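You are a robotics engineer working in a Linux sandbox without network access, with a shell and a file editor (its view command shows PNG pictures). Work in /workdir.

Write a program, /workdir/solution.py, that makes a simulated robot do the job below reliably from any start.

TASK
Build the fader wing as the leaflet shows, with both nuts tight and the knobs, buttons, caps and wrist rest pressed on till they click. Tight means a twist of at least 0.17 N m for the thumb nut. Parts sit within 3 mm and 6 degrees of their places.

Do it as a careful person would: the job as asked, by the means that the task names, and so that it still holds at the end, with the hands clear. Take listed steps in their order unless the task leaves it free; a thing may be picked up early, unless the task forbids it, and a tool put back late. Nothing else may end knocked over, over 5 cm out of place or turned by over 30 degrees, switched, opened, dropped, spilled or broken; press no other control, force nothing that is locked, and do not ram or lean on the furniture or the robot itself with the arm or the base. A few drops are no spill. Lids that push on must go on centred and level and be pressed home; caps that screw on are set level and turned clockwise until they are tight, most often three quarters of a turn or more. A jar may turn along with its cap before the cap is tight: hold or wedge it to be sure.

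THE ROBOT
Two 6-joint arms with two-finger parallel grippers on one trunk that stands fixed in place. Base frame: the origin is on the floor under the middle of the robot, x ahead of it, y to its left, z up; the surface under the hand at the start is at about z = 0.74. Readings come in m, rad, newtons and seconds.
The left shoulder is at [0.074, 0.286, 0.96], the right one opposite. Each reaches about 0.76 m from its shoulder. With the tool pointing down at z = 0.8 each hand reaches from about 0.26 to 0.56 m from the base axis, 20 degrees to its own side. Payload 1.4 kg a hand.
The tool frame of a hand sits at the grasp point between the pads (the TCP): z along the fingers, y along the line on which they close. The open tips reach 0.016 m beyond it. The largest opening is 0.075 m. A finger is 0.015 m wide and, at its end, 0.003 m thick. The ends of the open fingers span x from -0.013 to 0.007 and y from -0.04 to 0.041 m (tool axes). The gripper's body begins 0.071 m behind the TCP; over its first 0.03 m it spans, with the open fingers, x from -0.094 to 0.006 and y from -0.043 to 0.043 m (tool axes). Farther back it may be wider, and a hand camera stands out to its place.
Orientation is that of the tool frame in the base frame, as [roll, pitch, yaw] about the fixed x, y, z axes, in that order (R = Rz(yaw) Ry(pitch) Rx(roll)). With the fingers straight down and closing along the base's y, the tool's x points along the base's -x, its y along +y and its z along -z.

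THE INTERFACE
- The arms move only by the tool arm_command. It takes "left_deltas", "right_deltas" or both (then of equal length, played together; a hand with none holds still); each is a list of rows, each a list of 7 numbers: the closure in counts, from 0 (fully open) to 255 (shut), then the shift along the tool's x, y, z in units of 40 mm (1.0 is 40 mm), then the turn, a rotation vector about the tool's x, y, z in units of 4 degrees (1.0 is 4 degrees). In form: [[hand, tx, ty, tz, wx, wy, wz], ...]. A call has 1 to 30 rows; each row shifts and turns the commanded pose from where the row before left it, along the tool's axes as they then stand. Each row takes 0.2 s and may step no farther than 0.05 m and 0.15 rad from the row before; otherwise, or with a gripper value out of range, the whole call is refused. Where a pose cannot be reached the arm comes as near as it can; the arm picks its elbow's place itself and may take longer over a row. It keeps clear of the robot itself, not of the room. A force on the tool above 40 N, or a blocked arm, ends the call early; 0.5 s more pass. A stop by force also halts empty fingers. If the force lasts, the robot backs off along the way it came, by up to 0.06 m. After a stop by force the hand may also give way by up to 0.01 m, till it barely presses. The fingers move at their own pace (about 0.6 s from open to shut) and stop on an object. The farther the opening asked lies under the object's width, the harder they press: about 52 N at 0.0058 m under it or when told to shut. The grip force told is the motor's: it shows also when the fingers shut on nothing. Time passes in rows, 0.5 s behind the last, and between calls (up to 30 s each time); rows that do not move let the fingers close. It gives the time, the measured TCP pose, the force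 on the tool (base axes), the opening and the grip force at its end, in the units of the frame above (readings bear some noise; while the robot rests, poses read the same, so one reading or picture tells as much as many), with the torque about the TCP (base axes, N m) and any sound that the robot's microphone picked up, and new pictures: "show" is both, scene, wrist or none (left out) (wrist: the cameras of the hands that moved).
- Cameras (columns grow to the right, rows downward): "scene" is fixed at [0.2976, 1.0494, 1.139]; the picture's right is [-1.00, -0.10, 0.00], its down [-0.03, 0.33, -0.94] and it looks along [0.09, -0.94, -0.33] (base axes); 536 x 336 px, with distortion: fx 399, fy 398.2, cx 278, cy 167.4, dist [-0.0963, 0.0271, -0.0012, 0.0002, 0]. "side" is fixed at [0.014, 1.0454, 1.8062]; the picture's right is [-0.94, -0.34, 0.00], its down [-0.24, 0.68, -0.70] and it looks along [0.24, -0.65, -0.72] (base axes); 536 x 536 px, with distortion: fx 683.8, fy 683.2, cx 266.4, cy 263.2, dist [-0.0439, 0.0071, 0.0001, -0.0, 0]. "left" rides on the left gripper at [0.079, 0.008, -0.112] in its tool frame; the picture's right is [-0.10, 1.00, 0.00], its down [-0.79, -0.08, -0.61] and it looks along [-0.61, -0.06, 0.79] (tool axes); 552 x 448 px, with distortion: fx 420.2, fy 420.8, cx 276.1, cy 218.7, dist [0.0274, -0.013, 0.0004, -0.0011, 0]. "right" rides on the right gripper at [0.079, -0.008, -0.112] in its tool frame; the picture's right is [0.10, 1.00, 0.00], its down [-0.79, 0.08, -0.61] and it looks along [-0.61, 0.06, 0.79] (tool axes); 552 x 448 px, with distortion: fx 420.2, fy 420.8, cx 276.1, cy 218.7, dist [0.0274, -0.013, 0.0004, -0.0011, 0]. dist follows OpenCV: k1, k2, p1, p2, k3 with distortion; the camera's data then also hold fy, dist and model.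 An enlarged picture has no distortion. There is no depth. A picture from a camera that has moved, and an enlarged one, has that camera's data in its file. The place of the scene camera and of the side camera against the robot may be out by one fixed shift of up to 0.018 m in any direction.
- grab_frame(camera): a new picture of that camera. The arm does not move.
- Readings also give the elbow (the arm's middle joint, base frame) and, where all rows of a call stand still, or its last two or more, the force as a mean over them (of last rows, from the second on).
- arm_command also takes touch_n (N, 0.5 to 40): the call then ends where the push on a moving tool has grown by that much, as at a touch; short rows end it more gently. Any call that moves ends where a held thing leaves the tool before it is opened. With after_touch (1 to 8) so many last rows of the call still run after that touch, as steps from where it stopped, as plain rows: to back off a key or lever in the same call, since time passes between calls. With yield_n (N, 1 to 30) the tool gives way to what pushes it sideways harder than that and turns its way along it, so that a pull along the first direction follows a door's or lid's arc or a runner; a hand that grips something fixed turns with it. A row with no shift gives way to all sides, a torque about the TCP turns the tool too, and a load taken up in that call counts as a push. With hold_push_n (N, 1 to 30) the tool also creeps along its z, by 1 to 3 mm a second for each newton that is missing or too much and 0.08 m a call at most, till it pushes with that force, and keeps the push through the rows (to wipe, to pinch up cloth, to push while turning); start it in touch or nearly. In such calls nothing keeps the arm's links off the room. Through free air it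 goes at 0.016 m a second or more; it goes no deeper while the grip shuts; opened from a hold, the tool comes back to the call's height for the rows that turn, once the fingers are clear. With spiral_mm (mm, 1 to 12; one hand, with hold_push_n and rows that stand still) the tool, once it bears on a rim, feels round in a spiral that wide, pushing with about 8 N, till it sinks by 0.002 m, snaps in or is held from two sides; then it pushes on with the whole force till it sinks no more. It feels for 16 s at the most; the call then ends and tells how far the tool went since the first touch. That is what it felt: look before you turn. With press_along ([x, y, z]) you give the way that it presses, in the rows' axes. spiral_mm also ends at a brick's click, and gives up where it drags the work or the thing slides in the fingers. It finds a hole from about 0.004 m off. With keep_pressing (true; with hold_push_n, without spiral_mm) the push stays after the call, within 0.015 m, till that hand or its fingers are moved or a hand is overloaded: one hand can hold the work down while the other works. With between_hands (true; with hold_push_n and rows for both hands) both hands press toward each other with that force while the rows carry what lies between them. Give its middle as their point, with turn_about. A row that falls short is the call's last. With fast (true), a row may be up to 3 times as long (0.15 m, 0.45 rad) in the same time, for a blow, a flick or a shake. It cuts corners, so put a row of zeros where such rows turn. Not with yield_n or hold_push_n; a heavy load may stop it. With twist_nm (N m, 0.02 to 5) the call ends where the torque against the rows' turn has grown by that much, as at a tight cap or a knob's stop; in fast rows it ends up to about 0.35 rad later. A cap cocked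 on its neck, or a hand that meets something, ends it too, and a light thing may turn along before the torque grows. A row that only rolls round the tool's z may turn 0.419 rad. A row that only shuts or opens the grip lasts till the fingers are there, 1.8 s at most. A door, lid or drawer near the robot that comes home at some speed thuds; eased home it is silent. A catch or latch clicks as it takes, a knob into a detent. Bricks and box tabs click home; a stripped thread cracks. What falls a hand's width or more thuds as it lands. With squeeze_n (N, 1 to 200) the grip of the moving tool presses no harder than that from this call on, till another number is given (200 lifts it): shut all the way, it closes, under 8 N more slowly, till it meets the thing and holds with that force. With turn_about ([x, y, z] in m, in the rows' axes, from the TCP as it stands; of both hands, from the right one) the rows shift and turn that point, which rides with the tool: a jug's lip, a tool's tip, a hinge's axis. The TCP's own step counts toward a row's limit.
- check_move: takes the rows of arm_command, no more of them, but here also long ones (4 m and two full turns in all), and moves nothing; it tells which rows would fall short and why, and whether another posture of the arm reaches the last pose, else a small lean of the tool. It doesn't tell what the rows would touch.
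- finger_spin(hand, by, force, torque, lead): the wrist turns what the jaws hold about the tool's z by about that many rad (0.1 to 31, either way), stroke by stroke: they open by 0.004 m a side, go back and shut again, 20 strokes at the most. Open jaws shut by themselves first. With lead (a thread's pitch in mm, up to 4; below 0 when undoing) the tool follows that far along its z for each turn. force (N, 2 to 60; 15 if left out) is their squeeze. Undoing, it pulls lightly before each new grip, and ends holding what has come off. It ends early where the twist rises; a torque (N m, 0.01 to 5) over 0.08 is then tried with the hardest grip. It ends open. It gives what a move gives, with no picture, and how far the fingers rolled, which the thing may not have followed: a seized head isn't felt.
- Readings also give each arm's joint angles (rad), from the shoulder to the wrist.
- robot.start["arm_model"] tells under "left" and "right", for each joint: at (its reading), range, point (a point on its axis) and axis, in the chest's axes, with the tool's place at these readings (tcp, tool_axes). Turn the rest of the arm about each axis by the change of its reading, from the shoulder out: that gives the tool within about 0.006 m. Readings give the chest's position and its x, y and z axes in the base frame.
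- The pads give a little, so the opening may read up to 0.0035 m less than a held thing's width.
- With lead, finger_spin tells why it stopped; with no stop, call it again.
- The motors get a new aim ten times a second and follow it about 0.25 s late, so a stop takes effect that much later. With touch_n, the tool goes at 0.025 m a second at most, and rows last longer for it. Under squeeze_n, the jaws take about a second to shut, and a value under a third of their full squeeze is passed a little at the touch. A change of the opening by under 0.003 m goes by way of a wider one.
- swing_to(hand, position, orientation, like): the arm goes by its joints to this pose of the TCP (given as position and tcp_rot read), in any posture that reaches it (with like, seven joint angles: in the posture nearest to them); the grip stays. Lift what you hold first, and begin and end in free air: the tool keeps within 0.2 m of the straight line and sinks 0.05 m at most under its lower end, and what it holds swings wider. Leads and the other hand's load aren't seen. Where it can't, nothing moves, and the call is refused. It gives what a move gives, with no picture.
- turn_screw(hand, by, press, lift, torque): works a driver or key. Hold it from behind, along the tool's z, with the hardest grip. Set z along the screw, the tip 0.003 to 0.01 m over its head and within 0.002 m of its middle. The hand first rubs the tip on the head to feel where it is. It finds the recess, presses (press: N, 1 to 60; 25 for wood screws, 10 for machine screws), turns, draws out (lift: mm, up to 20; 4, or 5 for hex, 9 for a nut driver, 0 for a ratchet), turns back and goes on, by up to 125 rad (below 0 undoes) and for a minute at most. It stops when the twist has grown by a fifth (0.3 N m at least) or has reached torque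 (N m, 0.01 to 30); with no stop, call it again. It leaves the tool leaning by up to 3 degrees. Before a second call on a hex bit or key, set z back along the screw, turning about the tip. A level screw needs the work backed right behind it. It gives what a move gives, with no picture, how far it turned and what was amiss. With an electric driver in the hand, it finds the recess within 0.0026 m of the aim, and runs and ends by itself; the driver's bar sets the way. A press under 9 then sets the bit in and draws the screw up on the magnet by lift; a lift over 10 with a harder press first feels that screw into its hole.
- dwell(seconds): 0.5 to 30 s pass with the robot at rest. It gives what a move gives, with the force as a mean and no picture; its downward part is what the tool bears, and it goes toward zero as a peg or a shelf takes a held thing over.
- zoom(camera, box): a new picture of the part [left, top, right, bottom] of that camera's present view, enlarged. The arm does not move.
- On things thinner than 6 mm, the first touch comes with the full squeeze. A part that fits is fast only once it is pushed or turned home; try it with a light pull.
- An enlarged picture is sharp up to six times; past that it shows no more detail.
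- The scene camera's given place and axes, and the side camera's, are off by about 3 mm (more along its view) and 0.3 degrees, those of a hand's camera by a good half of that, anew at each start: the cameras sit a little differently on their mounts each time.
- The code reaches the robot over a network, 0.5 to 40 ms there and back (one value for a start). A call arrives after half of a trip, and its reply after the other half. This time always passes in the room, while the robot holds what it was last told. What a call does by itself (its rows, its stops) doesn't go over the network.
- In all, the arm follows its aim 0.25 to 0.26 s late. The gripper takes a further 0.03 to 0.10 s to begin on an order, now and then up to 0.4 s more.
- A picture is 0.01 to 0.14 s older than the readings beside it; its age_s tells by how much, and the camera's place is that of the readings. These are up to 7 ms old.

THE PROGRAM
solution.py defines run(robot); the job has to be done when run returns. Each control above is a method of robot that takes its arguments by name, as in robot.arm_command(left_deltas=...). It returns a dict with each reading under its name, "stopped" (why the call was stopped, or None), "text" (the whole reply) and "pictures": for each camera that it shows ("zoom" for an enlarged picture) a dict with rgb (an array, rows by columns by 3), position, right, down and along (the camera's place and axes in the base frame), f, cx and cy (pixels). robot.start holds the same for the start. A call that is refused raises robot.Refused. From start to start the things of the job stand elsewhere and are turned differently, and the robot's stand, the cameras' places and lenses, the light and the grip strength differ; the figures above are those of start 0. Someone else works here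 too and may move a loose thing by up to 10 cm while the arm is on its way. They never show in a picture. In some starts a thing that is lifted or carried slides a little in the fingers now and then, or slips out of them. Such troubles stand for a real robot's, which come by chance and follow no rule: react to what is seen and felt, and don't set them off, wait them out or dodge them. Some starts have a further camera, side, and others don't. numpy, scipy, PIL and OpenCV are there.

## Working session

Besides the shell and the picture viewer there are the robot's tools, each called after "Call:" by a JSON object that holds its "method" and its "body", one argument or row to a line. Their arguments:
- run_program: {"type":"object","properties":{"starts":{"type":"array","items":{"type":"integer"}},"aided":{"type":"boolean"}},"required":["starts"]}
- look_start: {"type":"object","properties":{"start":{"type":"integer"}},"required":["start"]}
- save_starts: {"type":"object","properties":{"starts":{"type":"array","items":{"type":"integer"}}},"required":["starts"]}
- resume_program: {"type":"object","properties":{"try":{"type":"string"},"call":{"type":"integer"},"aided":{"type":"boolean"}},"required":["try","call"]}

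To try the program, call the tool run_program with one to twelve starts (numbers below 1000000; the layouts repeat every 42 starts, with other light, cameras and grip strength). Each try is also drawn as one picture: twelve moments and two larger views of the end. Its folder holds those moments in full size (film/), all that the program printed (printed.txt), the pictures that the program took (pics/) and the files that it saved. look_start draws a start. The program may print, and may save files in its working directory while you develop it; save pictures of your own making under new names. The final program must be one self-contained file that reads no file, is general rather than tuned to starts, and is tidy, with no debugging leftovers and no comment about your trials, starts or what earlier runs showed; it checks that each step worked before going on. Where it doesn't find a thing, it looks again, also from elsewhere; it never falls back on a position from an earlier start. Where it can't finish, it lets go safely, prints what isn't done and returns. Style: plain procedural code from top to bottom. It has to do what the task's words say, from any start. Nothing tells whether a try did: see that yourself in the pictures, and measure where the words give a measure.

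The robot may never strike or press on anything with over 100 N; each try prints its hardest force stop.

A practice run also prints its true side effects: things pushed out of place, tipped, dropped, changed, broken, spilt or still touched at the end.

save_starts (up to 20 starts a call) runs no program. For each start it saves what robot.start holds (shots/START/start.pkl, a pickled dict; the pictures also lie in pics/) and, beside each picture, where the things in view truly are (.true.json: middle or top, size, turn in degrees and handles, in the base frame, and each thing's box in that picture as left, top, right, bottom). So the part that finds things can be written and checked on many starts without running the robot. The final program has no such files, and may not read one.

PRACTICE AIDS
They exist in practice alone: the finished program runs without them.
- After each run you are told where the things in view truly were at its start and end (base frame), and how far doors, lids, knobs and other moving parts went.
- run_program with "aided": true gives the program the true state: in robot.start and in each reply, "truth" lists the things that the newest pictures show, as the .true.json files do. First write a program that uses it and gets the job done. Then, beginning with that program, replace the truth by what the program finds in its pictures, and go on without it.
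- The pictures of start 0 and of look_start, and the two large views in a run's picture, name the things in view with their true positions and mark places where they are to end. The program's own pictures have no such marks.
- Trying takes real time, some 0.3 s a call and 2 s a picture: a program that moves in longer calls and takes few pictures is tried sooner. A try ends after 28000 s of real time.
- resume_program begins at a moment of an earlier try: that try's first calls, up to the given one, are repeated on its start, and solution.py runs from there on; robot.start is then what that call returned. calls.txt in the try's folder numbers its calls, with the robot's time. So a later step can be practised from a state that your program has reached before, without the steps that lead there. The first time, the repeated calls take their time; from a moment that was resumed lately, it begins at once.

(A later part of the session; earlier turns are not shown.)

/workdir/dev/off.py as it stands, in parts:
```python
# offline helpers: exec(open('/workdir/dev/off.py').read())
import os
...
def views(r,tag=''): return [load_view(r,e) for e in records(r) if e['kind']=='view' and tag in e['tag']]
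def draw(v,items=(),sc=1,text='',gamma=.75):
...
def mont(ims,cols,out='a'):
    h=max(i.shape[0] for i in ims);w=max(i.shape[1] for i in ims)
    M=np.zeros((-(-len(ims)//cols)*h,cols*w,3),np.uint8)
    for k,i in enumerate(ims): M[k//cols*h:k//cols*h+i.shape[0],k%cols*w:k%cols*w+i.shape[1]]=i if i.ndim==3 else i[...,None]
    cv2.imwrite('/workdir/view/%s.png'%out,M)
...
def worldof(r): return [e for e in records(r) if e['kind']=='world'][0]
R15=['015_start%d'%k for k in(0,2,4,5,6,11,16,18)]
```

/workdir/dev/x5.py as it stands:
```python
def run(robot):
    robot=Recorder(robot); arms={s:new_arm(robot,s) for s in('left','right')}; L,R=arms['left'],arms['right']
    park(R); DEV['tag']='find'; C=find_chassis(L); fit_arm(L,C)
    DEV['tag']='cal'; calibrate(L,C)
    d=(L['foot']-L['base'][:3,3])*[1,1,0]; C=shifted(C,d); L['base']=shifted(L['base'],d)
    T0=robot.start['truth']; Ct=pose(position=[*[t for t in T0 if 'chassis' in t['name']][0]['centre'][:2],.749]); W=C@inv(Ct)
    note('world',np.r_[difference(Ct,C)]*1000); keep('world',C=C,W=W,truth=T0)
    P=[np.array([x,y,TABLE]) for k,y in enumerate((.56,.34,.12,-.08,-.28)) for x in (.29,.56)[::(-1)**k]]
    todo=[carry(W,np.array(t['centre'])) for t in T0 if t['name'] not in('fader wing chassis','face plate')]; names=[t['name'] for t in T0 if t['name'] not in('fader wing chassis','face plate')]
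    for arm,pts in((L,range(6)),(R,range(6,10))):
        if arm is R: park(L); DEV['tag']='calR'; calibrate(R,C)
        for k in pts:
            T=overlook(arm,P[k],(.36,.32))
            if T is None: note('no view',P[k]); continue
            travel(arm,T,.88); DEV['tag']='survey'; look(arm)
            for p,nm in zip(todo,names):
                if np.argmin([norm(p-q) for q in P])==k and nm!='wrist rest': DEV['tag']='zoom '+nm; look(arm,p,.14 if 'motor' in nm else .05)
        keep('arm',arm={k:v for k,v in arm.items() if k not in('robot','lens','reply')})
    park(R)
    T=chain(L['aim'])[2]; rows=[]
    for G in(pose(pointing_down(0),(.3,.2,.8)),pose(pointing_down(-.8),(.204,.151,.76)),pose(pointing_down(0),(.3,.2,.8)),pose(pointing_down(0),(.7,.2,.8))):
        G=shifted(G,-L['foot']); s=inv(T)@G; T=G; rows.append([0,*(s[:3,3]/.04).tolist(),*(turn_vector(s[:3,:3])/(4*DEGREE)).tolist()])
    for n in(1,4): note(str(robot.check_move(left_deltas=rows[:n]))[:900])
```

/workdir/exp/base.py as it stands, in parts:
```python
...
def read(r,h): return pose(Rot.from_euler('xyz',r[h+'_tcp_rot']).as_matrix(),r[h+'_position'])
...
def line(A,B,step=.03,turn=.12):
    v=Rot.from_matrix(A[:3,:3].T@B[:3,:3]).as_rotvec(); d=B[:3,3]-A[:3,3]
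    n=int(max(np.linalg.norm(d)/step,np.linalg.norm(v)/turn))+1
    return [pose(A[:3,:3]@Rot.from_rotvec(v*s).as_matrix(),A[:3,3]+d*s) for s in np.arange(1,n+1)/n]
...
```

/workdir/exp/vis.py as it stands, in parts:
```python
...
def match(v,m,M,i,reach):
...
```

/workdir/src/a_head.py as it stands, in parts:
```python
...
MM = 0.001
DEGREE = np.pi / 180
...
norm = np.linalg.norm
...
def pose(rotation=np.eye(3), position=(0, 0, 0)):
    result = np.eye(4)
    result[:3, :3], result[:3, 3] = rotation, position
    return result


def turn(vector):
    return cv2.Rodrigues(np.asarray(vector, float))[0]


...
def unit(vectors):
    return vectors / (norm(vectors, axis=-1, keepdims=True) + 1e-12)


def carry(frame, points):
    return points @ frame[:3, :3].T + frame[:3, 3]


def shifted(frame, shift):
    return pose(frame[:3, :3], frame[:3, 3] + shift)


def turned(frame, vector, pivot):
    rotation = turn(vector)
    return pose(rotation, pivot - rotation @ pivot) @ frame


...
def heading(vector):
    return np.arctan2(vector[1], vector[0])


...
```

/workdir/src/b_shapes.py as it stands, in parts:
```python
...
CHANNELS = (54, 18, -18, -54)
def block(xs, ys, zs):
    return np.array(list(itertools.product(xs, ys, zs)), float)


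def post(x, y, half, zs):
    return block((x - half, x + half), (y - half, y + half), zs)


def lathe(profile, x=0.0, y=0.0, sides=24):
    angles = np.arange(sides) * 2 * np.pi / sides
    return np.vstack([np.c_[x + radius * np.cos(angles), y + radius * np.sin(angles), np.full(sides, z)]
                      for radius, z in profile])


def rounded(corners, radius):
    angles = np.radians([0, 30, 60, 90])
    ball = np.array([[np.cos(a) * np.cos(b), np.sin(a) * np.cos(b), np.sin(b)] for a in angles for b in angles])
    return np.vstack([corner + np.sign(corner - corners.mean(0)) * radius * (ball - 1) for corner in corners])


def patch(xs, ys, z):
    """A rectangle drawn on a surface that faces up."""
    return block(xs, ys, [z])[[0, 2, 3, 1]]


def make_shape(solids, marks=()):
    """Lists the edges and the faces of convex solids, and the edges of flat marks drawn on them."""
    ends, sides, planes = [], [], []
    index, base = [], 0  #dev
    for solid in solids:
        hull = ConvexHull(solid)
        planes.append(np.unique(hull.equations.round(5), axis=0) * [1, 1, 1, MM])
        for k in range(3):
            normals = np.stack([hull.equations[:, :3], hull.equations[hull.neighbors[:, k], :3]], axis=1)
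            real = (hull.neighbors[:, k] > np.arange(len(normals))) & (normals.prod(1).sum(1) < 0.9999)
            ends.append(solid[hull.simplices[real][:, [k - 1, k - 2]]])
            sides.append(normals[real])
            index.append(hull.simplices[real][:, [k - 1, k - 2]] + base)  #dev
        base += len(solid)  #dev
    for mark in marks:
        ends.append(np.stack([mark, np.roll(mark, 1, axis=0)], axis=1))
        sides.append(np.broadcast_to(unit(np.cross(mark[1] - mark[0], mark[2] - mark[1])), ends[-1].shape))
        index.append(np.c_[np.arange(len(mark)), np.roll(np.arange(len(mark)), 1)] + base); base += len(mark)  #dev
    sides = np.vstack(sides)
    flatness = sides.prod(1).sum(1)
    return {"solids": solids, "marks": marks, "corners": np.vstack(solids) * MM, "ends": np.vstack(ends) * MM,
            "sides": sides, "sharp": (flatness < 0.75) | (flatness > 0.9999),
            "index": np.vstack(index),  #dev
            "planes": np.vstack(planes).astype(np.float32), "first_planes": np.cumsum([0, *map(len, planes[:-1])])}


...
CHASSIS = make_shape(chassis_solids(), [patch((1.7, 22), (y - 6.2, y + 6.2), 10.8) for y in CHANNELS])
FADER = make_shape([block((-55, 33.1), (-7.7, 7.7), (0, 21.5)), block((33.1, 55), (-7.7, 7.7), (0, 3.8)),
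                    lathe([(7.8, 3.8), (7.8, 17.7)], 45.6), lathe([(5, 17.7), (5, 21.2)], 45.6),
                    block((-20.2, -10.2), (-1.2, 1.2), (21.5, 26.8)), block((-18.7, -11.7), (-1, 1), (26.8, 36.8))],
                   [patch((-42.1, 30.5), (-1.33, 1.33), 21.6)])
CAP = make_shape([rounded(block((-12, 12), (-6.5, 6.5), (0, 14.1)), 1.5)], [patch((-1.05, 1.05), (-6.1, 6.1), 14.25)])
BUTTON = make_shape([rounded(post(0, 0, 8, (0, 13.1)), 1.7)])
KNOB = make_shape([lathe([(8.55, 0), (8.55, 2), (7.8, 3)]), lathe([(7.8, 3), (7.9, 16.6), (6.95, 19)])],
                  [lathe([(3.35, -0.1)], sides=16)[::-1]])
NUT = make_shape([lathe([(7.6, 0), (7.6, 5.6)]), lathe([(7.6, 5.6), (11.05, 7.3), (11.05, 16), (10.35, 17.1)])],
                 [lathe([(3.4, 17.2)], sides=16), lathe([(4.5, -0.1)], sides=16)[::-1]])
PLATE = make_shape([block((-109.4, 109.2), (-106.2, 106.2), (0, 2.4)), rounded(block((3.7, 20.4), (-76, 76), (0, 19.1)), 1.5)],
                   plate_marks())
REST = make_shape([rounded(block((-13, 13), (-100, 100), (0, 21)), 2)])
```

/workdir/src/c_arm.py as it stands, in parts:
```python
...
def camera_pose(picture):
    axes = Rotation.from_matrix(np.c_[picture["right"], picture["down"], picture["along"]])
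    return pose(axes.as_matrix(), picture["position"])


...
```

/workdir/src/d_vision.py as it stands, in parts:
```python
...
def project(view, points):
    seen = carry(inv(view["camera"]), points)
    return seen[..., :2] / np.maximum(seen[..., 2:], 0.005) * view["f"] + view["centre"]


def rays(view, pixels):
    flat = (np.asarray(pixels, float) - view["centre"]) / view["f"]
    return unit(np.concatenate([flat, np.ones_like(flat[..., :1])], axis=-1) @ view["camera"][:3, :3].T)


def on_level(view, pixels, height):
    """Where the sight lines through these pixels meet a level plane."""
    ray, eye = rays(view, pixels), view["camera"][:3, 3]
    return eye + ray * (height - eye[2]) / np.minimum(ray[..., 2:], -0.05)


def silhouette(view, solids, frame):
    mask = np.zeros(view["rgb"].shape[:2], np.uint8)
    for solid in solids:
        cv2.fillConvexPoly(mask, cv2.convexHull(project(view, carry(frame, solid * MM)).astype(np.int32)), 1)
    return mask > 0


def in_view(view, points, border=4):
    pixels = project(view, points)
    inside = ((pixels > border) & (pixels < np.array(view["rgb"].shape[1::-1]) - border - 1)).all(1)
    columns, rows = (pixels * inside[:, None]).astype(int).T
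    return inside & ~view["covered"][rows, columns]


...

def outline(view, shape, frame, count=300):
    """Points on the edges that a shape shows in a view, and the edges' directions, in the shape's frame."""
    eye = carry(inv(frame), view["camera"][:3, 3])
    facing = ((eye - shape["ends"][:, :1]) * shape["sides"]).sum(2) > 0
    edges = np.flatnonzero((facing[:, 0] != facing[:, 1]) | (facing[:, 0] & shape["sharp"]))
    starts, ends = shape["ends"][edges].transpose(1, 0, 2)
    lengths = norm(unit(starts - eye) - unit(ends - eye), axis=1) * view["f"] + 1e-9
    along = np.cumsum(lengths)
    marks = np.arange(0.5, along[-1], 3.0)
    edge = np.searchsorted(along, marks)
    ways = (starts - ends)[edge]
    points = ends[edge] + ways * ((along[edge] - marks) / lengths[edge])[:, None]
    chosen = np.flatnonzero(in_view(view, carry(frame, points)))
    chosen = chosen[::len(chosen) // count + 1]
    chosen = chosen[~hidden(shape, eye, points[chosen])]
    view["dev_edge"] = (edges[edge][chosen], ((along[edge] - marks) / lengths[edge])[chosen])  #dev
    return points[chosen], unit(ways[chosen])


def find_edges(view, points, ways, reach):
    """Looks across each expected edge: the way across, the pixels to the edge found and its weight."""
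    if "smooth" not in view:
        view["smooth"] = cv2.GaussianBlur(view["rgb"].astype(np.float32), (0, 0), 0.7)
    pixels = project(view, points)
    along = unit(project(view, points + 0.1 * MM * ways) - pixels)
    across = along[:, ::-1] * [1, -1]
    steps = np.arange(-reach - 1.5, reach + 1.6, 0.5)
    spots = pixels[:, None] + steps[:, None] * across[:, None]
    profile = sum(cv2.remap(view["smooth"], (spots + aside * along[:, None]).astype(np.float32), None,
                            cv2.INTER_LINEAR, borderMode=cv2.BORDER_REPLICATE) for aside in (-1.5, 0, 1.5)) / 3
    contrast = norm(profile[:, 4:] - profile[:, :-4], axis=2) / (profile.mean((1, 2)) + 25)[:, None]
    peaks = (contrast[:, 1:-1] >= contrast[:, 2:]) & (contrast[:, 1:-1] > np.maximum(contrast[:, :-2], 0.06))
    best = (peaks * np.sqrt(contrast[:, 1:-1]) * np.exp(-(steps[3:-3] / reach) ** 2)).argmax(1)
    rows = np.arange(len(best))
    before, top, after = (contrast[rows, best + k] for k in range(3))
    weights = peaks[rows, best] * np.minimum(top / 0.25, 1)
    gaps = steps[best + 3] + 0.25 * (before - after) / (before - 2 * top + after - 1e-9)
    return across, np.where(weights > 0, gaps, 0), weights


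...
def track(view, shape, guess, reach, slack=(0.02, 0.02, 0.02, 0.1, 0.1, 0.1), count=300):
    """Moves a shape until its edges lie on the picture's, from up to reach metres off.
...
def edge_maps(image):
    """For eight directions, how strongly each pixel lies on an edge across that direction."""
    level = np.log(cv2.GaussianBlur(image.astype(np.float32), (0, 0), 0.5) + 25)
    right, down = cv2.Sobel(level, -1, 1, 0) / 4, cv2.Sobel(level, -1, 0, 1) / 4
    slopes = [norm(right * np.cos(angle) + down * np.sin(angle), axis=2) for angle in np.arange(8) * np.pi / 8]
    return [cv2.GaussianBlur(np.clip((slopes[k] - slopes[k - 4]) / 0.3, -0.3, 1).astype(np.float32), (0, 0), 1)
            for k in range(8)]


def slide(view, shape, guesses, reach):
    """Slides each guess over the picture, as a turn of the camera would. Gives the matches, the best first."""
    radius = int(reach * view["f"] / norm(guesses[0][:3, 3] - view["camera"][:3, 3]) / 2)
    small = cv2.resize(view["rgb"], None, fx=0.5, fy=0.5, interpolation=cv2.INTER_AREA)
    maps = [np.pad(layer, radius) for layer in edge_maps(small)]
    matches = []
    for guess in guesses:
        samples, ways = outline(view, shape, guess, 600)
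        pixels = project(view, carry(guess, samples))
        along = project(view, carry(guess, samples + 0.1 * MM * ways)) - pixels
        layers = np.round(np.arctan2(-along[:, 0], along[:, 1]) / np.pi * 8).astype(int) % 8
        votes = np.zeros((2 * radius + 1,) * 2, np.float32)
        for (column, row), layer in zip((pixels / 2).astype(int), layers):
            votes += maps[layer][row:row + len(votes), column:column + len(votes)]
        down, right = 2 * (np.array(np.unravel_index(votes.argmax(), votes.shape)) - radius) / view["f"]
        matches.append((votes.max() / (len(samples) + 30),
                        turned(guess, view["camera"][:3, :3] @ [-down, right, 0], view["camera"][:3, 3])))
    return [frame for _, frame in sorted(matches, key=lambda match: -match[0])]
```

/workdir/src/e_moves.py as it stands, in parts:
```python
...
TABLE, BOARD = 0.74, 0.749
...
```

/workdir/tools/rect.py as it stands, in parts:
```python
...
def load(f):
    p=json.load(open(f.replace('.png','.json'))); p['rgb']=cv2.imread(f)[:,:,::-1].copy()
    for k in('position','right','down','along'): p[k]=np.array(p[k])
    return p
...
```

View /workdir/view/a.png

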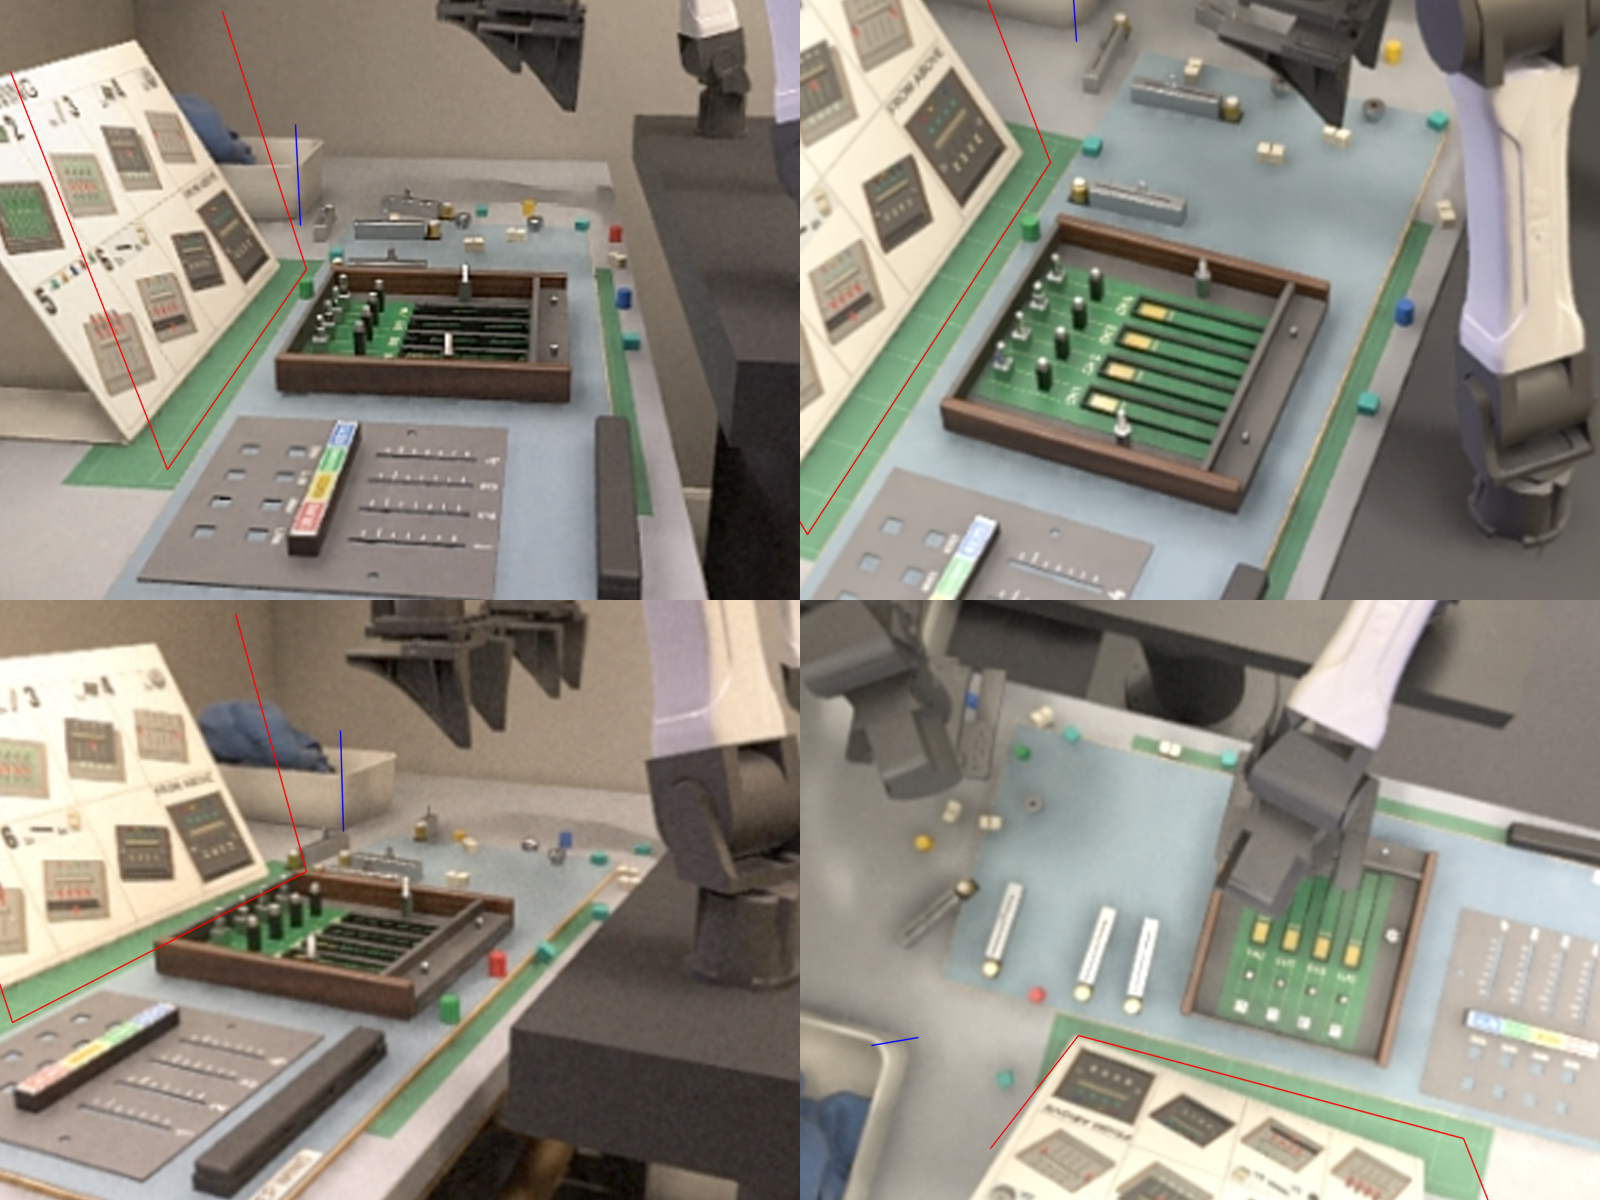

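```bash
cd /workdir
python - <<'E'
s=open('src/b_shapes.py').read()
a=s.index('CAP = make_shape'); b=s.index('KNOB = make_shape')
s=s[:a]+'''CAP = make_shape([rounded(block((-12, 12), (-6.5, 6.5), (0, 14.1)), 1.5)], [patch((-1.05, 1.05), (-6.1, 6.1), 14.25)])
BUTTON = make_shape([rounded(post(0, 0, 8, (0, 13.1)), 1.7)], [patch((-2.8, 2.8), (-2.8, 2.8), -0.1)[::-1]])
'''+s[b:]
s=s.replace('''REST = make_shape([rounded(block((-13, 13), (-100, 100), (0, 21)), 2)])
''','''REST = make_shape([rounded(block((-13, 13), (-100, 100), (0, 21)), 2)],
                  [lathe([(3.4, -0.1)], 0, y, 12)[::-1] for y in (60, -60)])

# The bench around the chassis: the board, the leaflet's stand, the bins and the wall.
BENCH = [block((-160, 160), (-400, 400), (-9, 0)), block((-400, 600), (-1200, -780), (0, 900)),
         *(block((195 + 20 * k, 600), (-220, 220), (0, 40 + 40 * k)) for k in range(8)),
         *(block((x, 600), (420 * side, 900 * side), (0, top)) for x, top in ((225, 115), (300, 220)) for side in (1, -1))]
''')
s=s.replace('''"sides": sides, "sharp": (flatness < 0.75) | (flatness > 0.9999),''','''"sides": sides, "sharp": (flatness < 0.75) | (flatness > 0.9999), "drawn": flatness > 0.9999,''')
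open('src/b_shapes.py','w').write(s)

s=open('src/d_vision.py').read()
s=s.replace('def outline(view, shape, frame, count=300):','def outline(view, shape, frame, count=300, among=True):')
s=s.replace('edges = np.flatnonzero((facing[:, 0] != facing[:, 1]) | (facing[:, 0] & shape["sharp"]))','edges = np.flatnonzero(((facing[:, 0] != facing[:, 1]) | (facing[:, 0] & shape["sharp"])) & among)')
s=s.replace('marks = np.arange(0.5, along[-1], 3.0)','marks = np.arange(0.5, lengths.sum(), 3.0)')
a=s.index('def slide')
s=s[:a]+'''def slide(view, shape, guesses, reach):
    """Slides each guess over the picture, as a turn of the camera would. Gives the matches, the best first."""
    density = view["f"] / norm(guesses[0][:3, 3] - view["camera"][:3, 3])
    scale = min(0.5, 1.3 / MM / density)
    radius = int(reach * density * scale) + 1
    small = cv2.resize(view["rgb"], None, fx=scale, fy=scale, interpolation=cv2.INTER_AREA)
    maps = [np.pad(layer, (radius, radius + 1)) for layer in edge_maps(small)]
    matches = []
    for guess in guesses:
        samples, ways = outline(view, shape, guess, 600 if len(shape["marks"]) > 2 else 100)
        pixels = project(view, carry(guess, samples))
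        along = project(view, carry(guess, samples + 0.1 * MM * ways)) - pixels
        layers = np.round(np.arctan2(-along[:, 0], along[:, 1]) / np.pi * 8).astype(int) % 8
        votes = np.zeros((2 * radius + 1,) * 2, np.float32)
        for (column, row), layer in zip((pixels * scale).astype(int), layers):
            votes += maps[layer][row:row + len(votes), column:column + len(votes)]
        down, right = (np.array(np.unravel_index(votes.argmax(), votes.shape)) - radius) / scale / view["f"]
        matches.append((votes.max() / (len(samples) + 20),
                        turned(guess, view["camera"][:3, :3] @ [-down, right, 0], view["camera"][:3, 3])))
    return [frame for _, frame in sorted(matches, key=lambda match: -match[0])]


'''
open('src/d_vision.py','w').write(s)
E
cat > src/f_find.py <<'E'
# ---------------------------------------------------------------- the parts

# turns: how many times a part looks the same in a full turn. hue: its colour, in degrees.
# lies: how it may be tipped, in degrees about its x and y. grips: a point, the width there and the way of closing.
# mouth: how high above its seat it meets what guides it, in mm. topple: how far from upright it may be let go.
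KINDS = {
    "fader": {"shape": FADER, "turns": 1, "hue": 48, "span": 0.13, "lies": [(0, 0), (90, 0), (-90, 0)],
              "grips": [((-5, 0, 14), 15.4, Y), ((-15.2, 0, 33), 7, X)], "mouth": 5.5, "topple": 20},
    "plate": {"shape": PLATE, "turns": 1, "hue": None, "span": 0.3, "lies": [(0, 0)],
              "grips": [((12, 0, 11), 20, X)], "mouth": 19.5, "topple": 0},
    "nut": {"shape": NUT, "turns": 24, "hue": None, "span": 0.05, "lies": [(0, 0), (35, 0), (90, 0), (180, 0)],
            "grips": [((0, 0, 11.5), 22, Y)], "mouth": 17, "topple": 22},
    "button": {"shape": BUTTON, "turns": 4, "hue": 171, "span": 0.05, "lies": [(0, 0), (45, 0), (90, 0)],
               "grips": [((0, 0, 7.5), 16, Y)], "mouth": 6.5, "topple": 28},
    **{colour + " knob": {"shape": KNOB, "turns": 24, "hue": hue, "span": 0.05, "lies": [(0, 0), (35, 0), (90, 0), (180, 0)],
                          "grips": [((0, 0, 10.5), 15.8, Y)], "mouth": 11.8, "topple": 24}
       for colour, hue in (("red", 2), ("yellow", 46), ("green", 127), ("blue", 222))},
    "cap": {"shape": CAP, "turns": 2, "hue": None, "span": 0.05, "lies": [(0, 0), (45, 0), (0, 25), (90, 0), (0, 90)],
            "grips": [((0, 0, 8), 13, Y), ((0, 0, 8), 24, X)], "mouth": 11, "topple": 25},
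    "wrist rest": {"shape": REST, "turns": 2, "hue": None, "span": 0.3, "lies": [(0, 0), (25, 0), (0, 22), (0, 90)][::2] + [(0, 90)],
                   "grips": [((0, 0, 16), 26, X), ((10, 0, 10.5), 21, Z)], "mouth": 10.1, "topple": 36},
}
SEATS = [*(("fader", (-30.6, y, 10.7)) for y in CHANNELS), ("plate", (15, 0, 32.5)),
         ("nut", (-20, 90, 35)), ("nut", (-20, -90, 35)), *(("button", (63, y, 36.5)) for y in CHANNELS),
         *((colour + " knob", (99, y, 36.5)) for colour, y in zip(("red", "yellow", "green", "blue"), CHANNELS)),
         *(("cap", (-45.8, y, 36.5)) for y in CHANNELS), ("wrist rest", (-111.2, 0, 20.3))]
MAP_CORNER, MAP_SIZE = np.array([0.0, -0.8]), np.array([900, 1700])


def middle_of(shape, frame=np.eye(4)):
    return carry(frame, (shape["corners"].min(0) + shape["corners"].max(0)) / 2)


def fixed_things(world):
    return [(CHASSIS["solids"], world["chassis"]),
            *((KINDS[kind]["shape"]["solids"], world["chassis"] @ seat) for kind, seat in world["fitted"])]


def loose_things(world, but=None):
    return [(KINDS[part["kind"]]["shape"]["solids"], part["pose"]) for part in world["parts"] if part is not but]


def height_map(world, things=()):
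    """For each square millimetre of the bench, how high the things on it reach."""
    heights = np.full(MAP_SIZE[::-1], TABLE, np.float32)
    solids = [carry(frame, solid * MM) for solids, frame in [(BENCH, world["bench"]), *fixed_things(world), *things]
              for solid in solids]
    for solid in sorted(solids, key=lambda solid: solid[:, 2].max()):
        cells = np.rint((solid[:, :2] - MAP_CORNER) / MM).astype(np.int32)
        cv2.fillConvexPoly(heights, cv2.convexHull(cells), float(solid[:, 2].max()))
    return heights


def map_at(heights, points):
    cells = np.clip(np.rint((points[..., :2] - MAP_CORNER) / MM), 0, MAP_SIZE - 1).astype(int)
    return heights[cells[..., 1], cells[..., 0]]


def clearance(heights, points):
    return (points[:, 2] - map_at(heights, points)).min()


def map_ground(world):
    world["ground"] = cv2.erode(height_map(world), np.ones((7, 7)))


def missing_kinds(world):
    known = [part["kind"] for part in world["parts"]] + [kind for kind, _ in world["fitted"]]
    return [kind for kind in KINDS if known.count(kind) < [name for name, _ in SEATS].count(kind)]


# ---------------------------------------------------------------- finding the parts

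def stand(world, view, shape, frame):
    """Slides a shape along the line of sight until it rests on what lies beneath it."""
    for _ in range(2):
        points = carry(frame, np.vstack([shape["corners"], shape["ends"].mean(1)]))
        sight = middle_of(shape, frame) - view["camera"][:3, 3]
        frame = shifted(frame, -sight / min(sight[2], -0.02) * clearance(world["ground"], points))
    return frame


def mark_evidence(view, shape, frame):
    samples, ways = outline(view, shape, frame, among=shape["drawn"])
    if len(samples) < 6 or abs(unit(view["camera"][:3, 3] - middle_of(shape, frame)) @ frame[:3, 2]) < 0.3:
        return 0.0
    reach = max(2, 0.5 * MM * view["f"] / norm(frame[:3, 3] - view["camera"][:3, 3]))
    return np.mean(find_edges(view, carry(frame, samples), ways @ frame[:3, :3].T, reach)[2] > 0.4) - 0.4


def refit(world, view, kind, guess, reach):
    """Fits a part that rests on the bench, lying flat unless it clearly leans. Gives its pose and a score."""
    shape = KINDS[kind]["shape"]
    free = track(view, shape, guess, reach, (0.01, 0.01, 0.003, 0.3, 0.3, 0.3))[0]
    free, score = track(view, shape, stand(world, view, shape, free), reach / 3, (0.005, 0.005, 0.001, 0.2, 0.2, 0.2))
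    if KINDS[kind]["turns"] > 4:
        free = free @ pose(turn(Z * (heading(free[2]) - np.pi / 2)))
    axis = np.abs(free[2, :3]).argmax()
    lean = np.cross(free[:3, axis] * np.sign(free[2, axis]), Z)
    fits = [(free, score - 0.06)]
    if norm(lean) < 0.3:
        flat = stand(world, view, shape, turned(free, unit(lean) * np.arcsin(norm(lean)), middle_of(shape, free)))
        fits.append(track(view, shape, flat, reach / 3, (0.005, 0.005, 0.001, 0.002, 0.002, 0.2)))
    frame, score = max(fits, key=lambda fit: fit[1])
    if KINDS[kind]["turns"] in (2, 4):
        flipped = turned(frame, frame[:3, 0] * np.pi, middle_of(shape, frame))
        if mark_evidence(view, shape, flipped) > mark_evidence(view, shape, frame) + 0.1:
            frame = flipped
    return stand(world, view, shape, frame), score * coloured_as(view, kind, silhouette(view, shape["solids"], frame))


def hue_share(view, mask, hue):
    """The share of the masked pixels that have this hue."""
    if "hsv" not in view:
        view["hsv"] = cv2.cvtColor(view["rgb"].astype(np.float32), cv2.COLOR_RGB2HSV)
    hues, strength, _ = view["hsv"][mask & ~view["covered"]].T
    return np.sum((np.abs((hues - hue + 180) % 360 - 180) < 24) & (strength > (0.45 if hue < 90 else 0.25))) / (len(hues) + 1)


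def coloured_as(view, kind, mask):
    if KINDS[kind]["hue"] is not None:
        return hue_share(view, mask, KINDS[kind]["hue"]) > (-1 if kind == "fader" else 0.4)
    if kind == "wrist rest":
        return mask.any() and np.median(view["rgb"][mask]) < 0.6 * np.percentile(view["rgb"], 85)
    return max(hue_share(view, mask, hue) for hue in (2, 46, 127, 171, 222)) < 0.6


def recognise(world, view, kind, point):
    """Tries all the ways in which a part may lie at a point, which for a fader is its motor."""
    shape, turns = KINDS[kind]["shape"], KINDS[kind]["turns"]
    anchor = np.array([45.6, 0, 12]) * MM if kind == "fader" else middle_of(shape)
    fits = []
    for lie in KINDS[kind]["lies"]:
        yaws = np.arange(0, 360 / (turns if sum(lie) % 180 == 0 else 1), 4 if kind == "fader" else 15)
        rotations = [turn(Z * yaw * DEGREE) @ turn(np.radians([*lie, 0])) for yaw in yaws]
        guesses = [stand(world, view, shape, pose(rotation, point - rotation @ anchor)) for rotation in rotations]
        fits += [refit(world, view, kind, guess, 0.003 if kind == "fader" else 0.002)
                 for guess in slide(view, shape, guesses, 0.008)[:3]]
    return max(fits, key=lambda fit: fit[1])


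def from_above(world, view):
    """A view redrawn as seen from above: the picture, its points and which of them show open bench."""
    steps = np.arange(-250, 251) * MM
    points = on_level(view, view["centre"] - [0, 60], BOARD + 0.004) + np.stack(np.meshgrid(steps, steps, 0), -1)[:, :, 0]
    pixels = project(view, points).astype(np.float32)
    shown = cv2.remap(np.uint8(~view["covered"]), pixels, None, cv2.INTER_NEAREST)
    shown &= (map_at(world["ground"], points) < BOARD + 0.038) & (points[..., 0] > world["bench"][0, 3] - 0.215)
    return cv2.remap(view["rgb"], pixels, None, cv2.INTER_LINEAR), points, cv2.erode(shown, np.ones((5, 5)))


def closed_outlines(world, view, least):
    """The points that have edges all around them, as a small part has, the clearest first."""
    picture, points, shown = from_above(world, view)
    maps, total = edge_maps(picture), 0
    for k in range(16):
        ends = np.rint(16 + np.outer([5, 15], turn(Z * k * np.pi / 8)[:2, 0])).astype(int)
        total += np.log(np.clip(cv2.dilate(maps[k % 8] * shown, cv2.line(np.zeros((33, 33), np.uint8), *ends, 1)), 0.02, 0.4))
    score = cv2.GaussianBlur(np.exp(total / 16), (0, 0), 2) * shown
    peaks = (score == cv2.dilate(score, np.ones((15, 15)))) & (score > least)
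    return points[peaks][np.argsort(-score[peaks])]


E
cat > /tmp/a.py <<'E'
exec(open('/workdir/dev/off.py').read())
N={'motor fader':'fader','fader cap':'cap','mute button':'button','wrist rest':'wrist rest','face plate':'plate'}
ims=[]
for r in R15:
    w=worldof(r); world=dict(chassis=w['C'],bench=w['C'],parts=[],fitted=[]); map_ground(world)
    for v in views(r,'zoom'):
        name=v['tag'][5:]; kind=N.get(name,name)
        if kind not in KINDS or KINDS[kind]['span']>.1: continue
        p=on_level(v,[276,224],BOARD+.004)
        t=min([t for t in w['truth'] if t['name']==name],key=lambda t:norm(project(v,carry(w['W'],np.array(t['centre'])))-[276,224])); c=carry(w['W'],np.array(t['centre']))
        if not in_view(v,c+block(*[(-.012,.012)]*3)).all(): continue
        t0=time.time(); T,s=recognise(world,v,kind,c); sh=KINDS[kind]['shape']
        tilt=np.degrees(np.arccos(T[2,2])); e=(middle_of(sh,T)-c)*1000
        m=silhouette(v,sh['solids'],T); hsv=np.median(v['hsv'][m],0)
        bad=abs(tilt-t['tilt'])>8 or s<.7 or norm(e)>5
        print(r[9:],kind,'%.2f'%s,t['tilt'],int(tilt),e,int(hsv[0]),'%.2f'%hsv[1],'%.1fs'%(time.time()-t0),'BAD' if bad else '')
        if bad or t['tilt']>10:
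            u=np.clip(project(v,c).astype(int),110,[440,338]); im=draw(v,[(sh,T)])[u[1]-110:u[1]+110,u[0]-110:u[0]+110].copy(); cv2.putText(im,'%s %.2f %d/%d'%(r[9:],s,tilt,t['tilt']),(2,12),0,.45,(0,0,255)); ims.append(im)
mont(ims,7)
E
python /tmp/a.py > /tmp/o.txt; wc -l /tmp/o.txt; grep BAD /tmp/o.txt | head -40; head -12 /tmp/o.txt
```

```text
52 /tmp/o.txt
0 blue knob 0.49 0 6 [-0.2  1.5  1.4] 222 0.56 0.2s BAD
0 green knob 0.67 0 0 [-1.4 -0.6  0.6] 123 0.42 0.2s BAD
2 button 0.78 0 90 [ 0.8 -2.1  2.3] 164 0.48 0.2s BAD
2 blue knob 0.54 0 4 [ 1.7 -0.7  1.2] 224 0.48 0.2s BAD
2 cap 0.88 0 85 [ 2.4 -3.7  1. ] 37 0.27 0.5s BAD
4 green knob 0.68 90 89 [0.7 1.  0.6] 130 0.61 0.2s BAD
4 red knob 0.60 0 4 [0.4 0.2 1.1] 7 0.58 0.2s BAD
5 red knob 0.66 0 0 [2.4 0.9 0.6] 5 0.60 0.2s BAD
5 cap 0.98 0 0 [5.  1.6 0.1] 38 0.30 0.4s BAD
6 red knob 0.69 0 0 [3.  1.3 0.6] 5 0.62 0.2s BAD
6 green knob 0.57 0 3 [0.7 0.1 1.1] 117 0.47 0.2s BAD
6 blue knob 0.63 0 0 [2.6 0.4 0.6] 223 0.46 0.2s BAD
16 green knob 0.51 0 6 [-0.4 -0.9  1.4] 121 0.42 0.2s BAD
16 cap 0.62 0 94 [-0.9  1.7  0.7] 31 0.00 0.4s BAD
16 blue knob 0.48 0 6 [0.  2.  1.4] 221 0.53 0.2s BAD
18 green knob 0.65 0 0 [1.  0.5 0.6] 120 0.37 0.2s BAD
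0 button 1.00 0 0 [-0.7  1.1  0.7] 169 0.52 0.2s 
0 blue knob 0.49 0 6 [-0.2  1.5  1.4] 222 0.56 0.2s BAD
0 green knob 0.67 0 0 [-1.4 -0.6  0.6] 123 0.42 0.2s BAD
0 button 0.99 0 0 [-0.1 -0.7  0.7] 165 0.48 0.2s 
0 cap 0.96 0 0 [-0.  -0.4  0.1] 40 0.24 0.4s 
0 cap 0.93 0 0 [0.5 0.1 0.1] 43 0.23 0.4s 
0 cap 0.99 0 0 [-0.6 -2.8  0.1] 43 0.22 0.5s 
2 button 0.99 0 0 [-2.1  0.1  0.7] 174 0.56 0.2s 
2 cap 0.89 0 0 [ 1.6 -1.5  0.1] 34 0.28 0.4s 
2 button 0.78 0 90 [ 0.8 -2.1  2.3] 164 0.48 0.2s BAD
2 button 0.81 0 1 [ 1.6 -1.6  0.8] 165 0.52 0.2s 
2 blue knob 0.54 0 4 [ 1.7 -0.7  1.2] 224 0.48 0.2s BAD
```

View /workdir/view/a.png

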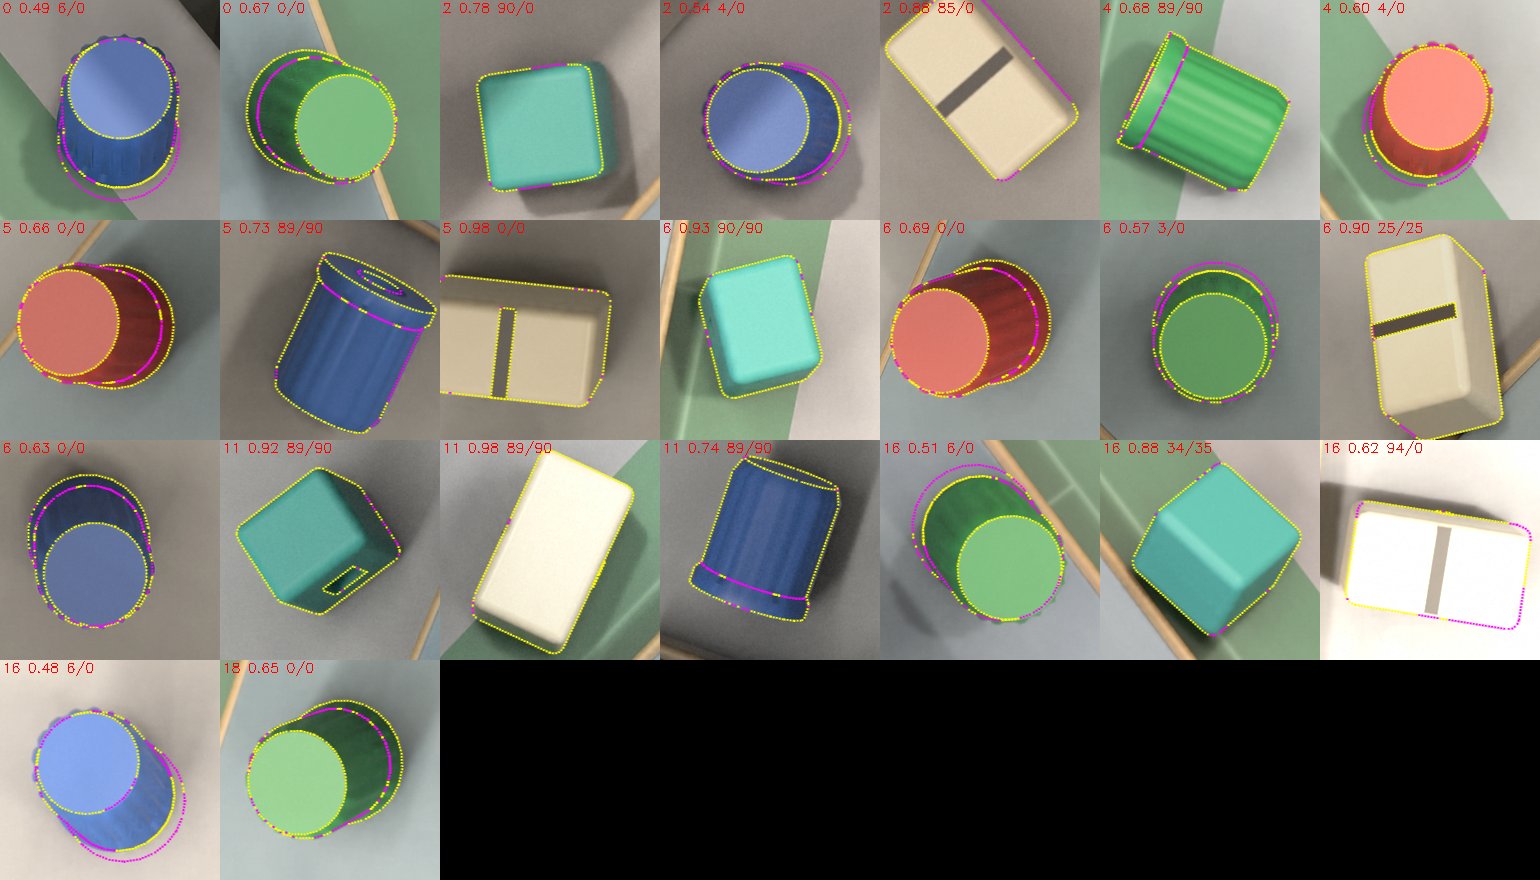

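```bash
cd /workdir && python - <<'E'
s=open('src/b_shapes.py').read()
s=s.replace('lathe([(8.55, 0), (8.55, 2), (7.8, 3)]), lathe([(7.8, 3), (7.9, 16.6), (6.95, 19)])','lathe([(8.55, 0), (8.55, 2), (6.5, 5)]), lathe([(7.85, 1), (7.85, 16.8), (6.95, 19)])')
s=s.replace('lathe([(7.6, 0), (7.6, 5.6)]), lathe([(7.6, 5.6), (11.05, 7.3)','lathe([(7.6, 0), (7.6, 8)]), lathe([(6, 4.8), (11.05, 7.3)')
open('src/b_shapes.py','w').write(s)
s=open('src/d_vision.py').read()
s=s.replace('''        view["smooth"] = cv2.GaussianBlur(view["rgb"].astype(np.float32), (0, 0), 0.7)''','''        view["smooth"] = vivid(view["rgb"], 0.7)''')
s=s.replace('''def find_edges(''','''def vivid(image, blur):
    """A smoothed picture with stronger colours, so that shadows count for less."""
    fine, coarse = (cv2.GaussianBlur(image.astype(np.float32), (0, 0), sigma) for sigma in (blur, 1.6 * blur))
    return np.maximum(fine + 1.5 * (coarse - coarse.mean(2, keepdims=True)), 0)


def find_edges(''')
s=s.replace('np.log(cv2.GaussianBlur(image.astype(np.float32), (0, 0), 0.5) + 25)','np.log(vivid(image, 0.5) + 25)')
open('src/d_vision.py','w').write(s)
s=open('src/f_find.py').read()
s=s.replace('''    return stand(world, view, shape, frame), score * coloured_as''','''    score += 0.25 * max(mark_evidence(view, shape, frame), 0) * (kind == "cap") + 0.05 * (frame[2, 2] > 0.99)
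    return stand(world, view, shape, frame), score * coloured_as''')
open('src/f_find.py','w').write(s)
E
python /tmp/a.py > /tmp/o.txt; wc -l /tmp/o.txt; grep BAD /tmp/o.txt | head -40
```

```text
52 /tmp/o.txt
5 cap 1.19 0 0 [5.  1.5 0.1] 38 0.30 0.5s BAD
```

View /workdir/view/a.png

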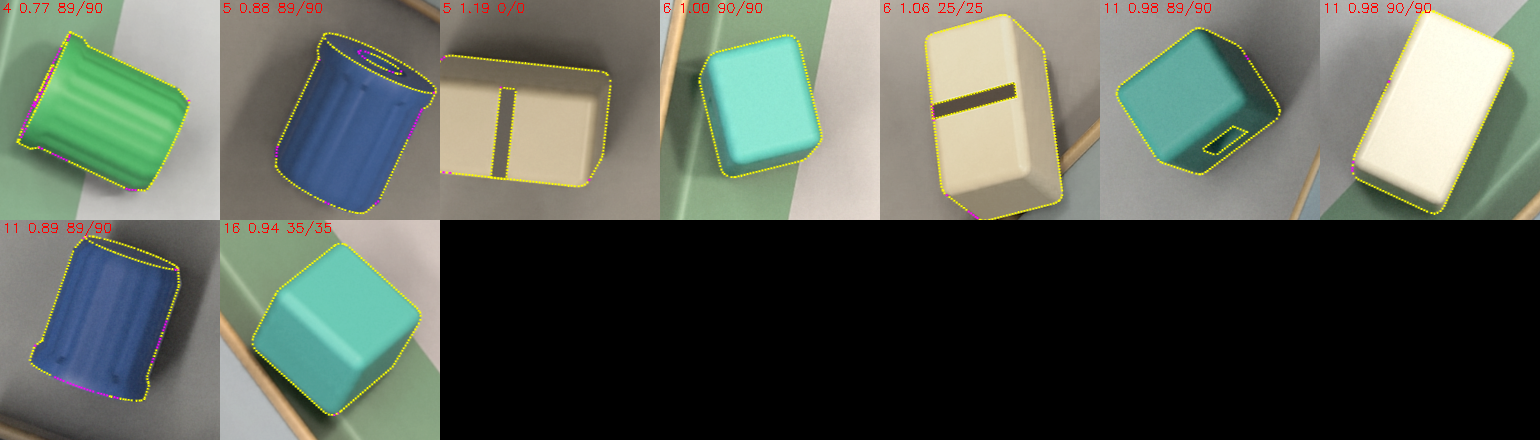

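```bash
cd /workdir && cat > /tmp/b.py <<'E'
exec(open('/workdir/dev/off.py').read())
V=[]
for k in(0,16):
    S=pickle.load(open('shots/%d/start.pkl'%k,'rb')); p=S['pictures']['scene']
    V.append(dict(f=p['f'],centre=np.array([p['cx'],p['cy']]),camera=camera_pose(p)))
    print(np.array(S['arm_model']['left']['point'][0])*1000,np.array(S['arm_model']['right']['point'][0])*1000)
for px in(((740,362),(512,432)),((758,455),(508,550)),((633,117),(678,243))):
    A=np.zeros((3,3));b=np.zeros(3)
    for v,u in zip(V,px):
        r=rays(v,(np.array(u)+[250,150])/2.5); M=np.eye(3)-np.outer(r,r); A+=M; b+=M@v['camera'][:3,3]
    print(np.linalg.solve(A,b)*1000)
ims=[]
for r,ns in(('015_start16',(36,38,76,80)),('015_start6',())):
  for v in views(r,'survey'):
    if v['n'] in ns:
        im=draw(v,sc=1,gamma=.5)
        for x,z in((.14,.87),(.15,.87),(.16,.87)):
            P=np.array([[x,y,z] for y in np.arange(-.4,.4,.01)]); P=P[in_view(v,P)]
            for u in project(v,P): cv2.circle(im,u.astype(int),1,(0,0,255),-1)
        ims.append(im)
mont(ims,4)
E
python /tmp/b.py
```

```text
[ 60.  300.  -40.9] [  60.  -300.   -40.9]
[ 60.  300.  -40.9] [  60.  -300.   -40.9]
[163.5 433.5 863.6]
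[152.7 465.8 811.9]
[185.5 -57.5 890.1]
```

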